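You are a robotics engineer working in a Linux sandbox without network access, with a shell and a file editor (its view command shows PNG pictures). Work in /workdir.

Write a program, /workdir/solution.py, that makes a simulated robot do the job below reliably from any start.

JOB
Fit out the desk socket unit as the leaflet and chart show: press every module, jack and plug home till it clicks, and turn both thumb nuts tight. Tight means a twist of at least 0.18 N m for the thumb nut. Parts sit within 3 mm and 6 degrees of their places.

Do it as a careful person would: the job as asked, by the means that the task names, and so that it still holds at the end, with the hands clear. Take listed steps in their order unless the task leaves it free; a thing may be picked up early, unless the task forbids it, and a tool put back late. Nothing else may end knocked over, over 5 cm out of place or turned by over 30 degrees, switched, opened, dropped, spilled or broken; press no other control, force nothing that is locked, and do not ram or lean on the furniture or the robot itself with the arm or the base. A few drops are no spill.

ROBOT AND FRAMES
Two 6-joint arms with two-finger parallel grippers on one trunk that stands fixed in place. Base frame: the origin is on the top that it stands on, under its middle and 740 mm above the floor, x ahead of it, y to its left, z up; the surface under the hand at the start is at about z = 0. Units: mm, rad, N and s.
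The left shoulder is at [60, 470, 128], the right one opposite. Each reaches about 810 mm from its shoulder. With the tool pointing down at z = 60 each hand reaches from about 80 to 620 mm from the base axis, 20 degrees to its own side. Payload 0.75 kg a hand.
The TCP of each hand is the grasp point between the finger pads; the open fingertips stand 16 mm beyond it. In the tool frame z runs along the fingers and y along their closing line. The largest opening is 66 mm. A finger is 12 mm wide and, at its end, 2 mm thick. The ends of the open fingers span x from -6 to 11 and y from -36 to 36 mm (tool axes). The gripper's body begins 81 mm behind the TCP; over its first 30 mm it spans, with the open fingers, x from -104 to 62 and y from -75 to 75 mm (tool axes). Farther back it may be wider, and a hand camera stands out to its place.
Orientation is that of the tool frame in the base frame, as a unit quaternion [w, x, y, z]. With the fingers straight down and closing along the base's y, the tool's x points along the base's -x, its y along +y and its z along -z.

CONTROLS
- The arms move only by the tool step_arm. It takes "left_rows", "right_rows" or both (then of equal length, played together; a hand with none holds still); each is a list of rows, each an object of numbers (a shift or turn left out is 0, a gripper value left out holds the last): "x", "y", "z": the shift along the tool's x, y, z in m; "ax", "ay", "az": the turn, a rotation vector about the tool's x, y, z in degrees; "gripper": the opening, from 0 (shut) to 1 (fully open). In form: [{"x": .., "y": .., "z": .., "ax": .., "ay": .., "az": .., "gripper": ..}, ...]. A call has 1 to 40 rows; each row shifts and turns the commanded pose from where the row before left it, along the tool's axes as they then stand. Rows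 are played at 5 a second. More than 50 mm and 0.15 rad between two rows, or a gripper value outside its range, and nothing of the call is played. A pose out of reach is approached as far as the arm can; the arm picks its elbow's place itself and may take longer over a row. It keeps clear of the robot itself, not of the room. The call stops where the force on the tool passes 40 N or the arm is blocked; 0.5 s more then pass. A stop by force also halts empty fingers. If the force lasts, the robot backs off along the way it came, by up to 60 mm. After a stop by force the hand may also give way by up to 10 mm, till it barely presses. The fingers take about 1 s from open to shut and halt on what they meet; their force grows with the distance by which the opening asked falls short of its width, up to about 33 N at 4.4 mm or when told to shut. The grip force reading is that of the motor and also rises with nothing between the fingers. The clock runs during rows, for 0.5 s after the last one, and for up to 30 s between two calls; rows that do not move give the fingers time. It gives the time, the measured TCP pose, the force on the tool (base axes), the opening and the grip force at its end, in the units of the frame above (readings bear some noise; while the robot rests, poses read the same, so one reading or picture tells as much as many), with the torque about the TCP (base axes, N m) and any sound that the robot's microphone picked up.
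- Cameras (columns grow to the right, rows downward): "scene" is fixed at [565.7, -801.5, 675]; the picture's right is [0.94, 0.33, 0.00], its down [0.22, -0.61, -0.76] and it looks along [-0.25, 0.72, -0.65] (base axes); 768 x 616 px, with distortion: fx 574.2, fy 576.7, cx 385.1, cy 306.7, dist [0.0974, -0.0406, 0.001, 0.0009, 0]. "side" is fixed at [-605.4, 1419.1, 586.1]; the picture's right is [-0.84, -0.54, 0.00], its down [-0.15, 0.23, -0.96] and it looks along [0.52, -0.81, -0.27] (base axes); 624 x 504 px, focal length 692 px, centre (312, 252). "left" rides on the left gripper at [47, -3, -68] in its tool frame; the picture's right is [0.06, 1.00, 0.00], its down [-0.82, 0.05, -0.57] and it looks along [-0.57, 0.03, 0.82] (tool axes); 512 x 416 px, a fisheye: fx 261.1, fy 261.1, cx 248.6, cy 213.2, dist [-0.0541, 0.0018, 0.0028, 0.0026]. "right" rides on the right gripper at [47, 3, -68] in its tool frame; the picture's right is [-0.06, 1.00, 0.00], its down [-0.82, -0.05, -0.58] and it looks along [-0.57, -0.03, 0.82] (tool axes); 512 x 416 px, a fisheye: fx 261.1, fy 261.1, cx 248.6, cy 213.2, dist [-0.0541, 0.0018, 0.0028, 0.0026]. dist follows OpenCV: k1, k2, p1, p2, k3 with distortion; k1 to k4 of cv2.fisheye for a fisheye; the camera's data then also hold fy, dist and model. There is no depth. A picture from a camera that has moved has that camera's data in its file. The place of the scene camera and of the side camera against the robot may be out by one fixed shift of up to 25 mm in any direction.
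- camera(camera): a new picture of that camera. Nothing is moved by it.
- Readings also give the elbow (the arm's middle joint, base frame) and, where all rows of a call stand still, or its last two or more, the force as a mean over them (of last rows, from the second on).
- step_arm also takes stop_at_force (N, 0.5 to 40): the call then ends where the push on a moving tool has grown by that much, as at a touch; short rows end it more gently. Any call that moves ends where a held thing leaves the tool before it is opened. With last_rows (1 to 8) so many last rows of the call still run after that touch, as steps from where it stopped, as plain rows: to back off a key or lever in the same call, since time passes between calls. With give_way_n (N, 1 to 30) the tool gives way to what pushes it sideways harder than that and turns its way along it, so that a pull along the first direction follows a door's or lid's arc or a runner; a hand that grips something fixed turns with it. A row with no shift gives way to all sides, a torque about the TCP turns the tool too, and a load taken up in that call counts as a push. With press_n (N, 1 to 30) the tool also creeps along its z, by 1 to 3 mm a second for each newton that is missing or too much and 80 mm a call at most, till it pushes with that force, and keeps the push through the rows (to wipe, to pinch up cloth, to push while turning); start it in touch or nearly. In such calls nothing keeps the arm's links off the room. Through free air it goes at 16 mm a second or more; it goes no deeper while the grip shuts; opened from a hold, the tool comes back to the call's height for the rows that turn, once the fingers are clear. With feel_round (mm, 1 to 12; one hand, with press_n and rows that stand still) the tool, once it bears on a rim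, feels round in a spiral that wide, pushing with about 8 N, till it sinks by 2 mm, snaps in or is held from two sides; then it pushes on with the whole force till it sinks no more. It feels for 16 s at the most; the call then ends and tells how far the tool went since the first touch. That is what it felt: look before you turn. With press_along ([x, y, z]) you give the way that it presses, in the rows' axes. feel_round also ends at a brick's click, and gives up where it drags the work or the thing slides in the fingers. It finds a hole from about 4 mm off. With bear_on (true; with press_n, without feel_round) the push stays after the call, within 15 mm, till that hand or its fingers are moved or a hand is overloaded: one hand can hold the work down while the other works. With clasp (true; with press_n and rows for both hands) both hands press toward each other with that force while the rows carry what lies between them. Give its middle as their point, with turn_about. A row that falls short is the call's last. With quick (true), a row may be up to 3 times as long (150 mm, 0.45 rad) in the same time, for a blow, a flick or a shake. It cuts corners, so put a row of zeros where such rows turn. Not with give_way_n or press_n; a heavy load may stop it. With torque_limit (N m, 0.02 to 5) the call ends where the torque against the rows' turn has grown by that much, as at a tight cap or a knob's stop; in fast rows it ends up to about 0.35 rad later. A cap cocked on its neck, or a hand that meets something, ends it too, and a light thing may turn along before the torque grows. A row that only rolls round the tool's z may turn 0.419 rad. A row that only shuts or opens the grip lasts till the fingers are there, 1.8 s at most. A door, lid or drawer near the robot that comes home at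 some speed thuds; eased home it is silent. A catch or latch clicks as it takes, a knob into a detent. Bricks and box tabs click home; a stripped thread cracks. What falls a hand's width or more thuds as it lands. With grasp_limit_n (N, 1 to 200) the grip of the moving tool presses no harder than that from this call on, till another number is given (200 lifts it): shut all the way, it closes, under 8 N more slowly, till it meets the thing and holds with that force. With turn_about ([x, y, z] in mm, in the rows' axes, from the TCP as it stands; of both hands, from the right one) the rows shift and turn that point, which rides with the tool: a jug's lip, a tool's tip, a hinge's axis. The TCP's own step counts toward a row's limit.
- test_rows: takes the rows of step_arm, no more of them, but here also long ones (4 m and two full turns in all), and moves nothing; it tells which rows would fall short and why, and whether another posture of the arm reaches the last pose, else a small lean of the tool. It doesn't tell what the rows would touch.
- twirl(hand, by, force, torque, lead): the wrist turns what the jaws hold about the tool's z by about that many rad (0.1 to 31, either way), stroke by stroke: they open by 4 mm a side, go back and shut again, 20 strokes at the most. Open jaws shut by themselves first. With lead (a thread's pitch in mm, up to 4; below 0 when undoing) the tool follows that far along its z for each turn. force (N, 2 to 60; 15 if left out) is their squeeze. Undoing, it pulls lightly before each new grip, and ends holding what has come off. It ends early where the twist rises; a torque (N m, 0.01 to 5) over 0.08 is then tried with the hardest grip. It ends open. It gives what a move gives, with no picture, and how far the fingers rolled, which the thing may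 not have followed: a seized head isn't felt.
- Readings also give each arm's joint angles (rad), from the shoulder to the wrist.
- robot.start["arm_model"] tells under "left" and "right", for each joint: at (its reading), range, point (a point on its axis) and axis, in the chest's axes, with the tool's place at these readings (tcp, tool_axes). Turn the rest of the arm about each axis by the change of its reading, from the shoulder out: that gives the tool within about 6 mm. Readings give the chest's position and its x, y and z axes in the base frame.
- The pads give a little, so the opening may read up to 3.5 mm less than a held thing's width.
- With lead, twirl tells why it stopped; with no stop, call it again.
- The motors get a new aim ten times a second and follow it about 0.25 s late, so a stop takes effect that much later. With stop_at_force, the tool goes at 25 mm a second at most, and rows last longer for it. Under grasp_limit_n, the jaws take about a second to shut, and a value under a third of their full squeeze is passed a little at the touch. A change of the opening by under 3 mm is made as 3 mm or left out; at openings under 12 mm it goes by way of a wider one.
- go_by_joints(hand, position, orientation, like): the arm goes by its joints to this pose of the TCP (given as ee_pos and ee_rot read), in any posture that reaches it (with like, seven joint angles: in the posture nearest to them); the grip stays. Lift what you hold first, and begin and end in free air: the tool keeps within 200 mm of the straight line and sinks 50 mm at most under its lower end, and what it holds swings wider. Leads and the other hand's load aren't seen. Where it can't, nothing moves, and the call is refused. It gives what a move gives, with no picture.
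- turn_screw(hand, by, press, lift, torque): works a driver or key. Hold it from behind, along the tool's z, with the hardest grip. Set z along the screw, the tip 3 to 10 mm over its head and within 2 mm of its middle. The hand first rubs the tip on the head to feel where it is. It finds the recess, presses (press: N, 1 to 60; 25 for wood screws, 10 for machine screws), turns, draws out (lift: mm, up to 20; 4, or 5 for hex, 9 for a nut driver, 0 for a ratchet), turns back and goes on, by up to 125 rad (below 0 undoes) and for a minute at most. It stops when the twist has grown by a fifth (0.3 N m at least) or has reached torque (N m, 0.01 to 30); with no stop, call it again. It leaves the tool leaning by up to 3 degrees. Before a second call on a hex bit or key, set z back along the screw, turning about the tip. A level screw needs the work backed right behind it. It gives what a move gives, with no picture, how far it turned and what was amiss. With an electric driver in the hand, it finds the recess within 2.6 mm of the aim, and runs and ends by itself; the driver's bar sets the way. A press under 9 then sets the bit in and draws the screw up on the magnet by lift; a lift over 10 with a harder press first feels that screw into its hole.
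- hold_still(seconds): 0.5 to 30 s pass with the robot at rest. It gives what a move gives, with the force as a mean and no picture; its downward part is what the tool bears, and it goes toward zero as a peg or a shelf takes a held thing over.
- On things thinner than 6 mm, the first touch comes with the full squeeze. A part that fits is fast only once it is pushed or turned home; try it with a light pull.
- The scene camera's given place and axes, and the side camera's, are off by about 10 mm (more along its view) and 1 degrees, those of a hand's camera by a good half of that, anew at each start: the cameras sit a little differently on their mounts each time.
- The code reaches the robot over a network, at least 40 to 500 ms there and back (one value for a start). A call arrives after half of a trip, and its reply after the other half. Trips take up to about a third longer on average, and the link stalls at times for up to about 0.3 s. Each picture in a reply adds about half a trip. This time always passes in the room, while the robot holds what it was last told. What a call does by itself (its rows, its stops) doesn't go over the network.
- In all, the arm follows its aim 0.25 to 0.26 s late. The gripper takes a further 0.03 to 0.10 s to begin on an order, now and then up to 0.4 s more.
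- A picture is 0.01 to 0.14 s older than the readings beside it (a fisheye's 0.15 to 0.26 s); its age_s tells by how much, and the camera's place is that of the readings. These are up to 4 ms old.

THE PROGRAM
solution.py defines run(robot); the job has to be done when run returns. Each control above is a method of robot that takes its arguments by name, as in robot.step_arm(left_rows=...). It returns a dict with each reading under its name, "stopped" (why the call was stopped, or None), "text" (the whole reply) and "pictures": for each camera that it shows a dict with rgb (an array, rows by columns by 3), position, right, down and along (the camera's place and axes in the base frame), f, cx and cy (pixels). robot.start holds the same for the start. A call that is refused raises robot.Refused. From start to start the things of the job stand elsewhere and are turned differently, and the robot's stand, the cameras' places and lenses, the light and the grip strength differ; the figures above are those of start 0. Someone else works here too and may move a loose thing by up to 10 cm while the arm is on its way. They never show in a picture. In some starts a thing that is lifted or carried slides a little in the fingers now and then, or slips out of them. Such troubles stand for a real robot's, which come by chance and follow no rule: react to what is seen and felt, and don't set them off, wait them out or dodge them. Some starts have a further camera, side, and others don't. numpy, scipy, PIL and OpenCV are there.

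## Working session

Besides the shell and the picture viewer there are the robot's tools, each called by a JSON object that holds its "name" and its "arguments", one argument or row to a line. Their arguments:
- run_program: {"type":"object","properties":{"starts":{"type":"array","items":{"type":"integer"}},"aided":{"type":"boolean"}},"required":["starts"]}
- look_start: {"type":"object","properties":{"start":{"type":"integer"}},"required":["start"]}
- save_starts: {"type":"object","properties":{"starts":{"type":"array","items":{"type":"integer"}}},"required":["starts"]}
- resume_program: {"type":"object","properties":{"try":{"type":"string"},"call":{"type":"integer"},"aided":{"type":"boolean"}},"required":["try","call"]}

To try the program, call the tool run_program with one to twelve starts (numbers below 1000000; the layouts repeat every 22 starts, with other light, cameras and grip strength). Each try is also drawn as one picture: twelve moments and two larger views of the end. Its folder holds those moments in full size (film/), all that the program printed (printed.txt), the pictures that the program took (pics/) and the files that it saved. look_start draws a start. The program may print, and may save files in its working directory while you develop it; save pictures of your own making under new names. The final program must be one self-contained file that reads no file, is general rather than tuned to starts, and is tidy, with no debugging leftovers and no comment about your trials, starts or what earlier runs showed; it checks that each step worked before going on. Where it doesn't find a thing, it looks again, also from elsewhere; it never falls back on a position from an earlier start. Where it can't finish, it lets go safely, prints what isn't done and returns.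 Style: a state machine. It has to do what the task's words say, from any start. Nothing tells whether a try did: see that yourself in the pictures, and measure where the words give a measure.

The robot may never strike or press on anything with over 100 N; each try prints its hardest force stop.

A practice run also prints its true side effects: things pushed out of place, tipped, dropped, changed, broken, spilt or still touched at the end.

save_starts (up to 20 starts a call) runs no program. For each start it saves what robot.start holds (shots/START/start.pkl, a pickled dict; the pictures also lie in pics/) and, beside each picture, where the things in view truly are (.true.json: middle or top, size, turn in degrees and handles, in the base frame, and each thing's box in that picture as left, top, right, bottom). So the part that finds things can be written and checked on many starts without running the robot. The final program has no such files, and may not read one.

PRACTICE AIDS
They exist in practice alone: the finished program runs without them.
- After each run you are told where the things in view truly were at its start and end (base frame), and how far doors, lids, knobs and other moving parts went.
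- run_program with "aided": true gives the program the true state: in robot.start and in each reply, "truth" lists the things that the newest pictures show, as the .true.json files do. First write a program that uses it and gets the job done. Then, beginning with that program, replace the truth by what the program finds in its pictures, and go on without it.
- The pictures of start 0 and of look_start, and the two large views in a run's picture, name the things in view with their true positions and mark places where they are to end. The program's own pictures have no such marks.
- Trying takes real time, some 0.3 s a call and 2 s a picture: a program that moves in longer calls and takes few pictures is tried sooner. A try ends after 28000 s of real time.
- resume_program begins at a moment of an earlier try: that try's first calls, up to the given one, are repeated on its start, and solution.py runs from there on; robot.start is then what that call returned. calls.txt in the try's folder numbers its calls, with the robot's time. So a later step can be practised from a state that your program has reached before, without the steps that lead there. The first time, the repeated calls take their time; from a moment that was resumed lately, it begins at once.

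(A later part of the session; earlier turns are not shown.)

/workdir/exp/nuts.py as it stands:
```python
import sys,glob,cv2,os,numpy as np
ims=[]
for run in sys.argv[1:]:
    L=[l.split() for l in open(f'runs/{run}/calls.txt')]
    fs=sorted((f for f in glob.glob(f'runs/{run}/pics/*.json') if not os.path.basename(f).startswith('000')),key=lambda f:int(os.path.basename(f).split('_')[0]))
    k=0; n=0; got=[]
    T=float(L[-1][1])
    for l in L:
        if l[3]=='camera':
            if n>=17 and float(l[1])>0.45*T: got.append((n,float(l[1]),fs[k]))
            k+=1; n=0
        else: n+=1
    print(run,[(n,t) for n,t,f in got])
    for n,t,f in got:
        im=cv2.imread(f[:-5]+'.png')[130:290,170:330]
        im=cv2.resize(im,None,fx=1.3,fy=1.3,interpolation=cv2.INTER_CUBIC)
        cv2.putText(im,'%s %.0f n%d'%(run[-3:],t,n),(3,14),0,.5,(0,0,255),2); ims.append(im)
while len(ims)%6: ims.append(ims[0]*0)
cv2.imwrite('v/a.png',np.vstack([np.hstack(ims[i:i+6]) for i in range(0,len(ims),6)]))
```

View /workdir/v/e1.png

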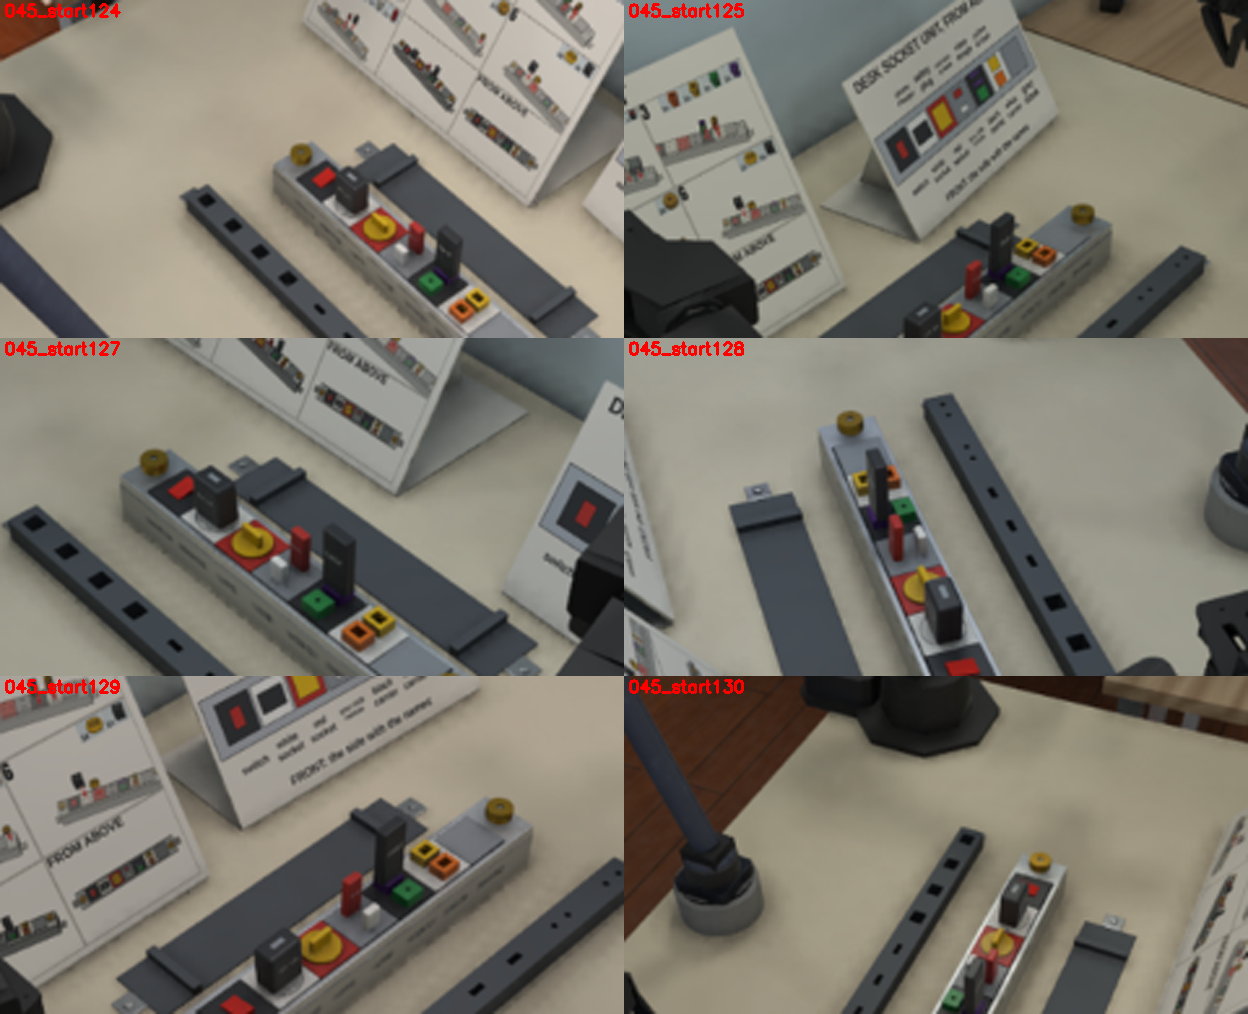

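View /workdir/v/e2.png

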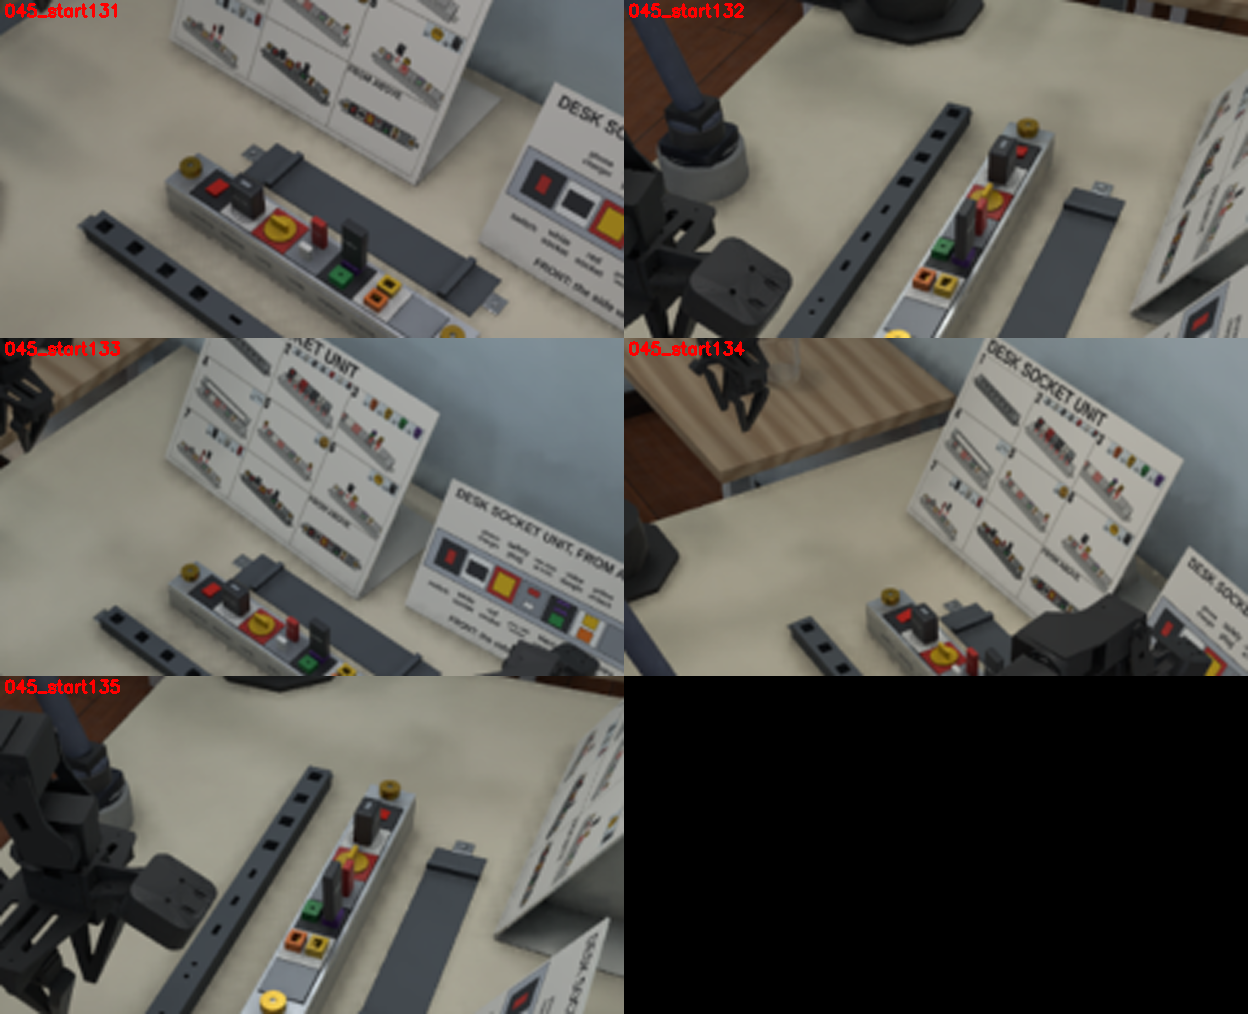

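```bash
cd /workdir && python exp/nuts.py 045_start124 045_start125 045_start127 045_start128 045_start129 045_start130 045_start131 045_start132 045_start133 045_start134 045_start135 | cut -c1-200; for s in 124 125 126 127 128 129 130 131 132 133 134 135; do echo "== $s"; cat runs/045_start$s/printed.txt | cut -c1-140 | sort | uniq -c | sort -rn | head -8; done
```

```text
045_start124 [(25, 1385.2), (17, 1539.7), (18, 1970.5), (49, 2178.6), (44, 2334.6)]
045_start125 [(29, 1092.0), (17, 1232.5), (48, 1752.3), (48, 1903.4)]
045_start127 [(49, 1728.9), (49, 1938.4)]
045_start128 [(29, 1178.3), (48, 1855.1), (46, 1997.4)]
045_start129 [(45, 1890.1), (47, 2175.1)]
045_start130 [(24, 1403.0), (17, 1881.8), (46, 2320.4), (48, 2464.8)]
045_start131 [(55, 1938.8), (46, 2088.7)]
045_start132 [(48, 1518.2), (48, 1673.3)]
045_start133 [(25, 1221.8), (46, 2037.8), (51, 2214.5)]
045_start134 [(26, 1333.1), (18, 1463.6), (45, 2030.9), (49, 2233.4)]
045_start135 [(25, 1305.8), (49, 1969.9), (49, 2143.8)]
== 124
      1 Every part has clicked home and both thumb nuts are tight.
      1 275 s, insert charging module: it does not go in
      1 207 s, insert charging module: it does not go in
      1 1844 s, set_frame top frame: a thing left the fingers
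== 125
      1 Every part has clicked home and both thumb nuts are tight.
== 126
      1 Not done: switch, purple jack, green jack, yellow jack, orange jack, top frame, left thumb nut, right thumb nut, safety plug, charger, recei
      1 922 s, insert switch: a thing left the fingers
      1 693 s, take white socket: a thing left the fingers
      1 666 s, take white socket: a thing left the fingers
      1 396 s, insert blank module: it does not go in
      1 307 s, approach blank module: it is no longer there
      1 258 s, insert blank module: it does not go in
      1 1566 s, take switch: a move was cut short: out of reach
== 127
      1 Every part has clicked home and both thumb nuts are tight.
      1 2299 s, drag receiver: no clear way
      1 2297 s, drag receiver: no clear way
      1 2189 s, insert charger: it does not go in
      1 190 s, take red socket: a move was cut short: out of reach
      1 177 s, take red socket: a move was cut short: out of reach
== 128
      1 Every part has clicked home and both thumb nuts are tight.
      1 2256 s, insert receiver: it does not go in
== 129
      1 Every part has clicked home and both thumb nuts are tight.
      1 2380 s, insert charger: it does not go in
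      1 1908 s, take right thumb nut: a thing left the fingers
== 130
      1 Every part has clicked home and both thumb nuts are tight.
== 131
      1 Every part has clicked home and both thumb nuts are tight.
      1 328 s, set_down white socket: a thing left the fingers
      1 220 s, approach red socket: it is no longer there
== 132
      1 Every part has clicked home and both thumb nuts are tight.
      1 2094 s, insert video dongle: it does not go in
== 133
      1 Every part has clicked home and both thumb nuts are tight.
      1 482 s, insert white socket: it does not go in
== 134
      1 Every part has clicked home and both thumb nuts are tight.
      1 768 s, insert charging module: it does not go in
      1 410 s, insert black carrier: it does not go in
      1 359 s, insert black carrier: it does not go in
      1 2411 s, take receiver: the fingers did not shut on it as they should
      1 2077 s, insert right thumb nut: it does not go in
      1 178 s, approach white socket: it is no longer there
== 135
      1 Every part has clicked home and both thumb nuts are tight.
      1 699 s, insert switch: it does not go in
```

View /workdir/v/a.png

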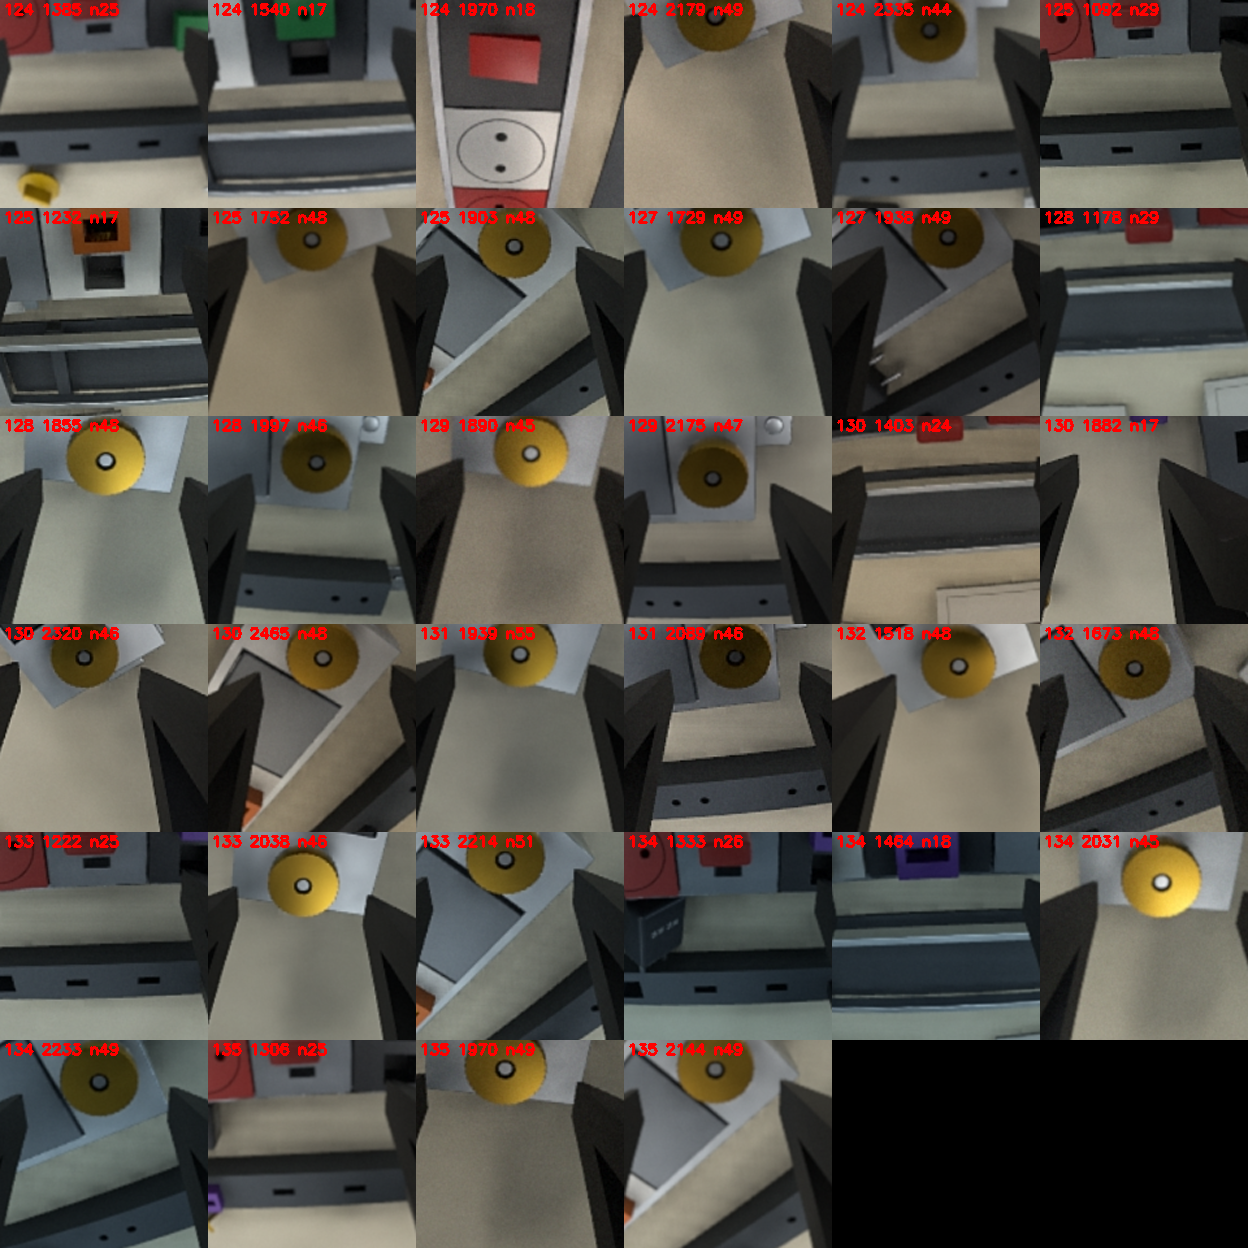

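```bash
cd /workdir && grep -n "    def \|^class \|^def " src/k_job.py | head -90; grep -n "crosswise" src/*.py; grep -n "def hand_over" -A75 src/k_job.py
```

```text
14:class Job:
17:    def __init__(self, robot):
24:    def run(self, state=State.SURVEY):
39:    def listen(self):
51:    def survey(self):
68:    def in_the_way(self, thing, margin):
78:    def start_on(self, thing, aside):
94:    def set_aside(self, things):
101:    def choose(self):
135:    def seek(self):
148:    def drag(self):
173:    def stand_off(self, arms):
186:    def approach(self):
191:    def close_on(self, arm, number, T, opening):
209:    def reach(self, arm, goal, most=6):
220:    def take(self):
240:    def check_hold(self):
253:    def decide(self):
270:    def put_off(self, arms):
281:    def let_go(self, openings, distance=22, rise=30):
290:    def hand_over(self):
323:    def set_down(self):
347:    def feel(self, arm, force):
351:    def push(self, arm, point, forces):
363:    def sight_hole(self, view, seat):
368:    def is_in(self, arm, seat, felt):
390:    def insert(self):
422:    def inspect(self):
441:    def come_over(self, point, width, turns):
462:    def press(self):
476:    def gauge(self):
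502:    def stroke(self, arm, goal, squeeze, angle, step, torque):
519:    def tighten(self):
542:    def frame_grasp(self, arm, poses):
549:    def take_frame(self):
580:    def set_frame(self):
587:        def carry(*stops):
591:        def above(T):
594:        def gap(arm):
623:    def inspect_frame(self):
640:    def holders(self):
643:    def recover(self):
676:    def finish(self):
684:def run(robot):
src/h_find.py:100:def crosswise(view, thing, T):
src/h_survey.py:207:        if near.score > 0.4 and crosswise(view, arm.load, near.T):
src/k_job.py:428:        if crosswise(view, thing, thing.pose):
290:    def hand_over(self):
291-        body, thing, giver, number = self.body, self.thing, self.arm, self.detail
292-        taker, grasp = body.other(giver), self.plan.grasps.tools[number]
293-        opening, self.attempt = self.plan.grasps.widths[number] + 2 * PASS_SLACK, ("pass", grasp)
294-        place = meeting(body, giver, grasp, opening)
295-        log("  meet", place[:3, 3], "site", self.plan.grasps.points[number][2], self.plan.grasps.widths[number], "V %.0f" % angle_to(grasp[:3, 2], inv(giver.grasp)[:3, 2]))
296-        body.park(taker)
297-        body.travel(giver, place @ inv(giver.grasp))
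298-        if not body.sight_load(giver, body.look(giver)):
299-            return State.CHECK_HOLD
300-        T, views = giver.tool @ giver.grasp, []
301-        body.travel(taker, backed(T @ grasp, 62), opening)
302-        views.append(body.look(taker))
303-        body.slide(taker, backed(T @ grasp, 22), 10)
304-        views.append(body.look(taker))
305-        hand = [(solid_shape(gripper_boxes(giver.width)), giver.tool)]
306-        fits = [fit_shape(views, thing.shape, shifted(T, d), firm(1.2, 0.8, lever=T[:3, :3] @ thing.shape.middle), hand, (5, 3, 2), T, 200)
307-                for d in np.r_[np.zeros((1, 3)), np.eye(3) * 2.5, np.eye(3) * -2.5]]
308-        fit = max(fits, key=lambda f: f.score - 0.01 * norm(f.T - T) ** 2)
309-        log("  offered %.2f" % fit.score, difference(fit.T, T) * (1, 1, 1, 57, 57, 57))
310-        show(views[1], "offered", thing, fit.T)
311-        if fit.score < 0.45 and not body.sight_load(giver, body.look(giver)):
312-            body.withdraw(taker, 50)
313-            return State.CHECK_HOLD
314-        T = fit.T if fit.score > 0.35 else T
315-        self.reach(taker, T @ grasp)
316-        self.close_on(taker, number, T, opening)
317-        self.arm = taker
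318-        self.let_go({giver: giver.held_width + 2 * PASS_SLACK}, 65, 0)
319-        steady = body.sight_load(taker, body.look(taker))
320-        body.park(giver)
321-        return State.DECIDE if steady else State.CHECK_HOLD
322-
323-    def set_down(self):
324-        """Put the held thing on the table. If it is a module that did not go home, a thing that was not surely found may be in its bay."""
325-        body, arm, thing, (place, opening) = self.body, self.arm, self.thing, self.detail
326-        self.attempt = arm.hand, place @ inv(arm.grasp)
327-        log("  down at", apply(place, thing.shape.middle), place[2, :3])
328-        body.park(body.other(arm))
329-        body.travel(arm, lifted(place, 50) @ inv(arm.grasp))
330-        if not body.sight_load(arm, body.look(arm)):
331-            return State.CHECK_HOLD
332-        body.slide(arm, lifted(place, 8) @ inv(arm.grasp), 10)
333-        body.slide(arm, lifted(place, -1) @ inv(arm.grasp), 2.5)
334-        height = (arm.tool @ arm.grasp - place)[2, 3]
335-        log("  down", (arm.tool @ arm.grasp - place)[:3, 3], arm.force)
336-        if height > 5:
337-            raise Trouble("something is under it")
338-        thing.pose, thing.merit = lifted(arm.tool @ arm.grasp, -height), SURE
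339-        if thing.evicted and thing.offered and thing.kind is MODULE:
340-            for other in (t for t in self.room.things if t.merit < SURE and not t.entered and t.kind is not FRAME):
341-                other.lose(apply(self.room.unit, thing.seat))
342-                other.searches = 0
343-        thing.evicted = False
344-        self.let_go({arm: opening})
345-        return State.CHOOSE
346-
347-    def feel(self, arm, force):
348-        """Press down and feel round for the hole."""
349-        self.body.play({arm: [arm.command] * 3}, press_n=force, feel_round=3, press_along=(-arm.tool[2, :3]).tolist())
350-
351-    def push(self, arm, point, forces):
352-        """Push straight down at a point, ever harder till it clicks, and ease off."""
353-        for force in forces:
354-            if self.listen():
355-                break
356-            command = arm.bearing(point, -EZ * force)
357-            whole = self.body.play({arm: list(np.linspace(arm.command, command, 4)[1:]) + [command] * 3})
358-            log("  push", force, "%.1f" % apply(arm.tool, TIP)[2], arm.force)
359-            if not whole:
360-                break
361-        self.body.relax(arm)
362-
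363-    def sight_hole(self, view, seat):
364-        """Where the arm has to put its load for it to be at seat, by a view of both."""
365-        thing, mouth = self.thing, apply(inv(self.room.unit), seat[:3, 3]) + EZ * self.thing.kind.depth
```

```bash
cd /workdir && grep -n "def recover" -A75 src/k_job.py; sed -n 283,330p src/h_find.py; grep -n "TRUNK" src/*.py; cat exp/t126.py; cat exp/t120d.py
```

```text
643:    def recover(self):
644-        """Back off, and see what the hands still hold."""
645-        body = self.body
646-        body.call("hold_still", seconds=1.0)
647-        if self.thing and self.attempt:
648-            self.thing.mishaps.append(self.attempt)
649-        for arm in self.holders():
650-            if arm.width < EMPTY:
651-                arm.load.lose(apply(arm.tool, TIP))
652-                arm.load = None
653-        if self.holders() and self.thing.kind is FRAME:
654-            self.thing.efforts += 2
655-            if self.thing.efforts >= MOST_EFFORTS:
656-                self.put_off(self.holders())
657-        elif len(self.holders()) > 1:
658-            self.let_go({body.other(self.arm): body.other(self.arm).width + 2 * PASS_SLACK}, 0, 0)
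659-        for arm in self.arms:
660-            if not arm.load and (arm.tool[2, 3] < 120 or norm((arm.tool - body.other(arm).tool)[:3, 3]) < 80):
661-                body.withdraw(arm, 55)
662-        if not self.holders():
663-            return State.SURVEY if self.room.unexplored else State.CHOOSE
664-        if self.thing.kind is FRAME:
665-            return State.TAKE_FRAME
666-        self.arm = self.holders()[0]
667-        if self.listen() and self.thing.kind is not NUT:
668-            self.thing.pose = self.room.seat_near(self.thing, self.arm.tool @ self.arm.grasp)
669-            self.thing.entered = True
670-            self.let_go({self.arm: self.arm.width + 9}, 30, 0)
671-            return State.INSPECT
672-        if self.arm.tool[2, 3] < 140:
673-            body.withdraw(self.arm, 35, EZ)
674-        return State.DECIDE if self.failed is State.CHECK_HOLD else State.CHECK_HOLD
675-
676-    def finish(self):
677-        if self.holders():
678-            self.put_off(self.holders())
679-        for arm in self.arms:
680-            self.body.park(arm)
681-        return State.END
682-
683-
684-def run(robot):
685-    Job(robot).run()
        colours = [colour] + ["red"] * any(t.shape.rocker for t in group)
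        spots = votes[large].spots(colours, 45 if large else min(t.shape.radius for t in group) * 1.2, len(group) + 3, taken)
        others = room.shapes(group)
        known = [(t.former_pose if t.pose is None else t.pose, t) for t in group]
        fits = [(settle_loose(good_views(views, apply(T, t.shape.middle) + EZ * 6, others, 4), t, [T], others), t)
                for T, t in known if T is not None]
        rated = [rating(fit, t) for fit, t in fits if fit.merit > LIKELY]
        for spot, as_usual in [(spot, True) for spot in hints if not large] + [(spot, usual) for spot in spots]:
            if sum(merit > SURE for merit, _, _ in share_out(rated)) == len(group):
                break
            fits = [(examine(views, t, spot, others, as_usual), t) for t in group]
            rated += [rating(fit, t) for fit, t in fits if fit.merit > LIKELY]
        for thing in group:
            thing.pose, thing.merit = None, 0.0
        for merit, T, thing in share_out(rated):
            thing.pose, thing.merit = T, merit


def share_out(rated):
    """Of (merit, pose, thing), the best, with no thing twice and no two in one place."""
    kept = []
    for merit, T, thing in sorted(rated, key=lambda r: -r[0] - r[2].shape.radius / 300):
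        middle = apply(T, thing.shape.middle)
        if all(thing is not t and norm(middle - apply(S, t.shape.middle)) > 0.5 * (t.shape.radius + thing.shape.radius) for _, S, t in kept):
            kept.append((merit, T, thing))
    return kept


def find_boards(views, room):
    """The two boards that lean behind the frame."""
    room.furniture = []
    for shape, y in BOARDS:
        T = room.unit @ pose((190, y, 1), rot_y(-BOARD_LEAN))
        near = [v for v in views if shown(v, apply(T, shape.points), room.shapes()).mean() > 0.35]
        near = sorted(near, key=lambda v: norm(v.T[:3, 3] - T[:3, 3]))[:5]
        starts = best_starts(near, shape, turned(T, T[:3, 3], np.arange(-14, 15, 2)), level_shifts(60, 4), 8, room.shapes(), 60, 12)
        fit = best_fit(near, shape, starts, firm((10, 10, 1), (0.5, 2, 4)), room.shapes(), reaches=(8, 5, 3), most=150)
        room.furniture.append((shape, fit.T if fit.score > 0.4 else shifted(T, -40 * EX)))
        log("board %.2f" % fit.score)


def find_frame(views, frame, room, heights, reach, turn):
    """Look for the frame round its stand, within a reach (mm) and a turn (degrees), at some heights."""
    frame.pose, others, fits = None, room.shapes([frame]), []
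    near = [v for y in (-140, 140) for v in good_views(views, apply(room.unit, (FRAME_X - reach / 2, y, 40)), others, 2)]
    for height in heights:
        around = room.unit @ pose((FRAME_X, 0, height))
        starts = best_starts(near, frame.shape, turned(around, around[:3, 3], np.arange(-turn, turn + 1, 2)), level_shifts(reach, 3), 4, others, 90)
src/f_room.py:86:TRUNK = [(solid_shape(np.concatenate([round_boxes(53, 0, 48), round_boxes(35, 48, 108)])), pose()),
src/f_room.py:88:TRUNK += [(solid_shape(np.concatenate([round_boxes(107, 0, 10), round_boxes(73, 10, 85), round_boxes(58, 85, 160),
src/f_room.py:110:        return [(UNIT, self.unit)] + TRUNK + self.furniture + [(t.shape, t.pose) for t in self.placed(without)]
src/h_find.py:73:        open_table = ((local > TABLE[0]) & (local < TABLE[1])).all(-1) & (terrain(GROUND, TRUNK) == 0)
src/h_find.py:178:        blocks = Blocks([slab(0)] + [(shape.boxes, T, 0) for shape, T in others if fit.T[2, 2] < 0.85 and shape not in dict(TRUNK)])
from exp.lib import *
import json
room=Room(make_things()); room.unit=pose((295,35,0)); room.unexplored=[]
for t in room.things[1:7]: t.pose,t.home=room.seats(t)[0],True
room.things[1].pose=room.things[1].pose@QUARTER_TURN
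s=room.things[0]; s.offered=True
T={t.name:t for t in room.things}
T['top frame'].pose=room.unit@pose((FRAME_X,0,STAND_TOP))
if not os.path.exists('v/126b.pkl'):
  whole=joined([(UNIT,pose())]+[(t.shape,inv(room.unit)@t.pose) for t in room.placed()],900)
  vs=[]
  for i in (457,459,462,464,466):
    f=glob.glob(f'runs/045_start126/pics/{i:03d}_*.png')[0]; d=json.load(open(f[:-4]+'.json')); d['rgb']=cv2.imread(f)[:,:,::-1]
    v=View(d); v.hand='left'; v.number=i; v.opening=66; v.unmasked=v.free.copy(); v.limbs=[]
    eye=pose((47,-3,-68),np.array([[0.06,1,0],[-0.82,0.05,-0.57],[-0.57,0.03,0.82]]).T); u,_,vt=np.linalg.svd(eye[:3,:3]); eye[:3,:3]=u@vt
    mask_own_fingers(v,eye,66); v.tool=v.T@inv(eye)
    poses=[shifted(S,(6,3,z)) for z in (4,9,14) for S in turned(room.unit,np.array([295,150,30.]),np.arange(-6,7,1.5))]
    fit=best_fit([v],whole,best_starts([v],whole,poses,level_shifts(14,2),6,most=200),firm(20,4),reaches=(8,5,3,2),most=400)
    print(i,'%.2f'%fit.score,apply(fit.T,(0,140,40))-apply(room.unit,(0,140,40)))
    D=room.unit@inv(fit.T); v.T=D@v.T; v.tool=D@v.tool; read_table(v,room); vs.append(v)
  pickle.dump([pack(v) for v in vs],open('v/126b.pkl','wb'))
vs=[unpack(e) for e in pickle.load(open('v/126b.pkl','rb'))]
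G=find_things.__globals__; f0=G['settle_loose']; seen=[]
def sl(views,thing,starts,others):
    fit=f0(views,thing,starts,others)
    if fit.T is not None: seen.append((fit.merit,fit.score,apply(fit.T,thing.shape.middle),fit.T[:3,2]))
    return fit
G['settle_loose']=sl
for n in (2,4):
    seen.clear(); s.lose(np.array([297.,176,90])); s.former_pose=None; find_things(vs[:n],[s],room,False,[]); print(n,'%.2f'%s.merit,s.entered,None if s.pose is None else (s.middle,s.pose[:3,2]))
    for r in sorted(seen,key=lambda r:-r[0])[:4]: print('    %.2f %.2f'%r[:2],r[2],r[3])
others=room.shapes([s])
fit=max((fit_shape(vs[:4],s.shape,pose((293,182,32))@pose(R=tipped(0,a)),firm(4,9),others,(6,4,2.5),most=300) for a in (-10,0,10)),key=lambda f:f.score); P=fit.T; print('true',fit.score,apply(P,s.shape.middle),P[:3,2],clearance(shape_hulls(s.shape,pose()),P[None],Blocks([(a.boxes,b,0) for a,b in others]),3))
print([(round(float(merit_of([v],s,P,others)),2),round(float(merit_of([v],s,P,others,0)),2),round(float(fit_shape([v],s.shape,P,firm(.7,.2),others,reaches=(3,)).score),2)) for v in vs[:4]])
mont([zoom(v,np.array([293,182,56.]),50,[(s.shape,P)],size=300) for v in vs[:4]],4,'v/a.png')
from exp.replay import *
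job,state=load_job('runs/044_start120/st/66.pkl'); room=job.room
G=type(room).shapes.__globals__; print(G is find_things.__globals__)
b=room.things[6]
vs=replay_views(job,'043_start120',[100,103,107,109,113])
for n in (2,4,5):
    b.lose(np.array([18.,114,21])); G['find_things'](vs[:n],[b],room,False,[]); print(n,b.merit,b.middle,b.pose[:3,2])
plan=G['Plan'](job.body,b); p=plan.pick(job.arms); print(p.cost)
```

```bash
cd /workdir && sed -n 1,290p src/k_job.py | grep -v "^\s*log(\|^\s*show("
```

```text
# ---------------------------------------------------------------- the job

State = enum.Enum("State", "SURVEY CHOOSE SEEK DRAG APPROACH TAKE CHECK_HOLD DECIDE HAND_OVER SET_DOWN INSERT INSPECT PRESS GAUGE "
                           "TIGHTEN TAKE_FRAME SET_FRAME INSPECT_FRAME RECOVER FINISH END")
MOST_EFFORTS, MOST_FRUITLESS, MOST_TROUBLES, MOST_SECONDS = 60, 4, 100, 6500
AWKWARD = 13
TIGHTENING, NUT_OPENING = (0.28, 0.28, 0.25, 0.25, 0.21, 0.21), 33.0
PRESSES = (10, 18, 26, 32, 32)
OFFSETS = ((0.6, 0), (0, 0), (2, 0), (0.6, 1.5), (0.6, -1.5), (-1.5, 0))


class Job:
    """The state machine. Each state is the method of its name, and returns the next state."""

    def __init__(self, robot):
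        self.room = Room(make_things())
        self.body = Scout(robot, self.room)
        self.arms = list(self.body.arms.values())
        self.thing, self.plan, self.arm, self.detail, self.attempt = None, None, None, None, None
        self.reached, self.failed, self.troubles = None, None, 0

    def run(self, state=State.SURVEY):
        while state is not State.END:
            self.attempt = None if state is not State.RECOVER else self.attempt
            try:
                state = getattr(self, state.name.lower())()
            except Exception as trouble:
                print(f"{self.body.time:.0f} s, {state.name.lower()} {self.thing.name if self.thing else ''}: {trouble}")
                self.troubles, self.failed = self.troubles + 1, state
                state = State.END if state is State.FINISH else State.RECOVER if self.troubles < MOST_TROUBLES else State.FINISH
            self.listen()
        undone = [thing.name for thing in self.room.things if not thing.home]
        print("Not done: " + ", ".join(undone) if undone else "Every part has clicked home and both thumb nuts are tight.")

    def listen(self):
        """Note what has clicked in and what has popped out. Returns whether the thing in hand is clicked in."""
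        sounds, self.body.sounds = self.body.sounds, []
        for sound in sounds:
            fast = [t for t in self.room.things if t.clicked]
            if sound != "pop" and self.thing:
                self.thing.clicked = True
            elif fast:
                loosened = self.thing if self.thing in fast else min(fast, key=lambda t: min(norm(t.middle - a.tool[:3, 3]) for a in self.arms))
                loosened.clicked, loosened.home = False, False
        return bool(self.thing and self.thing.clicked)

    def survey(self):
        room = self.room
        views = self.body.survey()
        frame, loose = next(t for t in room.things if t.kind is FRAME), [t for t in room.things if t.kind is not FRAME]
        find_frame(views, frame, room, (STAND_TOP,), 15, 4)
        find_boards(views, room)
        find_things(views, loose, room, True)
        room.unexplored = []
        self.body.seek([t for t in loose if t.merit < SURE], None, views)
        for thing in loose:
            thing.searches = int(thing.pose is None)
        left, right = (t for t in loose if t.kind is NUT)
        if left.pose is not None and right.pose is not None and left.pose[1, 3] < right.pose[1, 3]:
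            left.pose, right.pose = right.pose, left.pose
        return State.CHOOSE

    def in_the_way(self, thing, margin):
        """The loose things that are on a thing's way into its seat, or that lie on the frame."""
        seat = self.room.seats(thing)[0]
        poses = lifted(seat, np.arange(2, thing.kind.depth + 25, 8)[:, None])
        if thing.kind is FRAME:
            poses = np.concatenate([poses, lifted(thing.pose, np.array([[8], [20]]))])
        hulls = shape_hulls(thing.shape, pose())
        return [t for t in self.room.placed([thing]) if not (t.home or t.entered or t.kind is FRAME)
                and clearance(hulls, poses, Blocks([(t.shape.boxes, t.pose, 0)]), margin + 1).min() < margin]

    def start_on(self, thing, aside):
        """Plan for a thing. Returns the state that begins with it, or None if there is no way."""
        if thing.efforts >= MOST_EFFORTS:
            return None
        self.thing, thing.efforts = thing, thing.efforts + 1
        self.plan = Plan(self.body, thing, aside)
        cost = self.plan.pick(self.arms).cost
        if cost > AWKWARD and not thing.entered and thing.pose[2, 2] < 0.9:
            thing.pose = thing.levelled()
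            cost, self.detail = self.plan.pick(self.arms).cost, self.plan.drag(self.arms)
            if self.detail.cost + thing.drags < cost:
                thing.drags += 1
                return State.DRAG
        return State.APPROACH if np.isfinite(cost) else None

    def set_aside(self, things):
        """Begin to move the first of some things that can be moved out of the way; it stays evicted till it has been put down."""
        for thing in dict.fromkeys(things):
            if state := self.start_on(thing, True):
                thing.evicted = True
                return state

    def choose(self):
        """Take the leaflet's steps in their order; first find what is lost, and clear away what is in the way."""
        if self.body.time > MOST_SECONDS:
            return State.FINISH
        todo = [t for t in self.room.things if not t.home]
        stage = min((t.stage for t in todo), default=math.inf)
        self.thing = next((t for t in todo if t.pose is None and t.searches < (3 if t.stage == stage or t.evicted else 1)), None)
        if self.thing:
            return State.SEEK
        due = [t for t in todo if t.stage == stage and t.pose is not None and t.efforts < MOST_EFFORTS]
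        due.sort(key=lambda t: (not t.entered, t.efforts // 8, round(t.shape.hi[2]), abs(t.middle[1])))
        early = [t for t in todo if t.entered and t.host and not t.clicked and (not t.host.entered or t.stage > FRAME_STEP >= stage)]
        early += [t for t in todo if t.evicted and t.pose is not None]
        blockers = {t: [] if t.entered else self.in_the_way(t, -1) for t in due}
        if state := self.set_aside(sum(blockers.values(), early)):
            return state
        for thing in (t for t in due if not blockers[t]):
            if thing.kind is FRAME or thing.entered:
                self.thing, thing.efforts = thing, thing.efforts + 1
                doubtful = thing.host and thing.host.twofold and not thing.clicked and (thing.on_trial or thing.presses)
                special = {FRAME: State.INSPECT_FRAME if thing.entered else State.TAKE_FRAME, NUT: State.TIGHTEN}
                return special.get(thing.kind, State.GAUGE if doubtful else State.PRESS)
            if state := self.start_on(thing, False):
                return state
        for thing in due:
            near = [t for t in self.room.placed([thing]) if not (t.home or t.entered or t.kind is FRAME)
                    and norm(t.middle - thing.middle) < t.shape.radius + thing.shape.radius + 25]
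            if state := self.set_aside(near + self.in_the_way(thing, 25)):
                return state
        for thing in due:
            thing.efforts += 6
            thing.lose(thing.middle)
        return State.CHOOSE if due else State.FINISH

    def seek(self):
        thing = self.thing
        thing.searches += 1
        if thing.twofold:
            thing.proven, thing.turns = False, 2
        if thing.kind is FRAME:
            self.body.seek_frame(thing)
        else:
            self.body.seek([t for t in self.room.things if t.pose is None and t.colour == thing.colour], thing.last_seen)
        if thing.pose is not None:
            thing.searches = 0
        return State.CHOOSE

    def drag(self):
        """Drag a thing that lies too near a wall with the shut fingertips."""
        body, thing, (_, arm, tool, goal) = self.body, self.thing, self.detail
        self.arm, self.attempt, planned = arm, (arm.hand, thing.pose @ tool), thing.pose
        body.park(body.other(arm))
        body.travel(arm, lifted(thing.pose @ tool, 48), 50)
        error = body.sight_lying(body.look(arm), thing, 7.5)
        if thing.shape.apart(thing.pose, planned) < SLID:
            body.grip({arm: 0})
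            start, end = error @ thing.pose @ tool, error @ goal @ tool
            body.slide(arm, lifted(start, 12))
            sink, way = body.touch(arm, start) - apply(start, TIP)[2] - 2.5, unit((end - arm.tool)[:3, 3] * (1, 1, 0))
            here, aim = lifted(arm.tool, -2.5), lifted(end, sink)
            for _ in range(7):
                body.play({arm: arm.commands(arm.line(here, aim, 1.5))[:-1]})
                miss = (end - arm.tool)[:3, 3] * (1, 1, 0) + 0.5 * way
                if norm(miss) < 0.8:
                    break
                here, aim = aim, shifted(aim, np.clip(miss, -2.5, 2.5))
            body.relax(arm)
            thing.pose = goal
            body.withdraw(arm, 48, EZ)
        return State.CHOOSE

    def stand_off(self, arms):
        """Go near the best grasp, and return it."""
        pick = self.plan.pick(arms)
        if not np.isfinite(pick.cost):
            raise Trouble("no way to take it")
        self.arm, self.thing.pose, self.attempt = pick.arm, pick.pose, (pick.arm.hand, pick.pose @ pick.tool)
        goal = lifted(backed(pick.pose @ pick.tool, 25), 28)
        if np.abs(difference(goal, self.arm.tool) / (12, 12, 12, 0.2, 0.2, 0.2)).max() > 1 or abs(pick.opening - self.arm.width) > 2:
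            self.body.park(self.body.other(self.arm))
            self.body.travel(self.arm, goal, pick.opening)
        return pick

    def approach(self):
        self.detail = self.stand_off(self.arms).cost
        self.body.sight_lying(self.body.look(self.arm), self.thing, 7.5)
        return State.TAKE

    def close_on(self, arm, number, T, opening):
        """Shut the fingers on the thing at T, which they square and centre, or else open them again.

        A jack is held only lightly by its ends, as a fingertip can jam in its port."""
        grasps, thing = self.plan.grasps, self.thing
        self.body.grip({arm: 0}, 11 if thing.kind is JACK and abs(grasps.tools[number, 2, 1]) > 0.9 else 200)
        if abs(arm.width + 0.7 - grasps.widths[number]) > 2.6:
            if thing.pose is not None:
                if arm.width < EMPTY:
                    thing.empty_places.append(thing.middle)
                thing.lose(thing.middle)
            self.body.grip({arm: opening})
            raise Trouble("the fingers did not shut on it as they should")
        T = inv(self.reached) @ T
        point, closing = apply(T, grasps.points[number]), T[:3, :3] @ grasps.tools[number, :3, 1]
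        arm.hold(thing, pose(point * (1, 0, 1), exp_rot(np.cross(closing, EY))) @ pose(-point) @ T, grasps.widths[number])

    def reach(self, arm, goal, most=6):
        self.body.slide(arm, goal, 5)
        miss = norm(apply(arm.tool, TIP) - apply(goal, TIP))
        if miss > most:
            raise Trouble("the fingers were held up")
        if miss > 1.6:
            self.body.slide(arm, goal, 3)
        self.reached = arm.tool

    def take(self):
        body, thing = self.body, self.thing
        if self.plan.pick([self.arm]).cost > self.detail + 3:
            return State.CHOOSE
        pick, arm = self.stand_off([self.arm]), self.arm
        body.slide(arm, backed(thing.pose @ pick.tool, 18), 10)
        error = body.sight_lying(body.look(arm), thing, 3)
        wedged = clearance(gripper_hulls(arm.width), (thing.pose @ pick.tool)[None], self.plan.blocks, 1)[0] < -0.5
        self.reach(arm, error @ thing.pose @ pick.tool, 14 if wedged else 6)
        if wedged:
            body.grip({arm: 0}, 7)
            body.relax(arm)
            self.reached = arm.tool
        self.close_on(arm, pick.number, error @ thing.pose, pick.opening)
        where, thing.pose, thing.fruitless = thing.middle, None, 0
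        body.withdraw(arm, 60, EZ)
        self.listen()
        thing.lose(where)
        return State.DECIDE if body.sight_load(arm, body.look(arm)) else State.CHECK_HOLD

    def check_hold(self):
        """Let the other hand see from the side how the thing sits in the fingers."""
        body, holder = self.body, self.arm
        viewer, holder.leeway = body.other(holder), max(holder.leeway, holder.doubt + 0.03)
        stance = inv(holder.grasp) @ pose(PAD, rot_x(rad(-90 * SIDE[holder.hand]))) @ pose((0, 0, -45 - holder.held_width / 2))
        place = meeting(body, holder, stance, OPENING)
        body.park(viewer)
        body.travel(holder, place @ inv(holder.grasp))
        body.travel(viewer, holder.tool @ holder.grasp @ stance, OPENING)
        body.sight_load_sidelong(holder, body.look(viewer))
        body.park(viewer)
        return State.DECIDE

    def decide(self):
        """Pick the next move with the held thing. If there is none, lay it on a free part of the table, however it is held."""
        thing, arm = self.thing, self.arm
        thing.efforts += 1
        cost, state, self.detail = self.plan.next_move(arm)
        if not self.plan.aside and (thing.efforts > MOST_EFFORTS or not np.isfinite(cost)):
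            self.plan = Plan(self.body, thing, True)
            cost, state, self.detail = self.plan.next_move(arm)
        if np.isfinite(cost) and thing.efforts < MOST_EFFORTS + 5 and (thing.fruitless < MOST_FRUITLESS or state is State.SET_DOWN):
            return state
        places, costs = free_places(self.room, thing, self.room.blocks(), ((250, 330 * SIDE[arm.hand]),), 150)
        with contextlib.suppress(Trouble, ValueError):
            self.body.travel(arm, pose(np.r_[places[costs.argmin(), :2, 3], 110], DOWN))
        self.put_off([arm])
        return State.CHOOSE

    def put_off(self, arms):
        """Lower what the hands hold till it bears, and let go."""
        for _ in range(3):
            heights = [arm.tool[2, 3] for arm in arms]
            self.body.play({arm: [arm.command] * 25 for arm in arms}, press_n=4, press_along=(-arms[0].tool[2, :3]).tolist())
            if max(height - arm.tool[2, 3] for height, arm in zip(heights, arms)) < 40:
                break
        for arm in arms:
            arm.load.lose(apply(arm.tool, TIP))
        self.let_go({arm: arm.width + 12 for arm in arms})

    def let_go(self, openings, distance=22, rise=30):
        for arm in openings:
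            arm.load = None
        self.body.grip(openings)
        for arm in openings:
            self.body.withdraw(arm, distance)
            if rise:
                self.body.withdraw(arm, rise, EZ)

    def hand_over(self):
```

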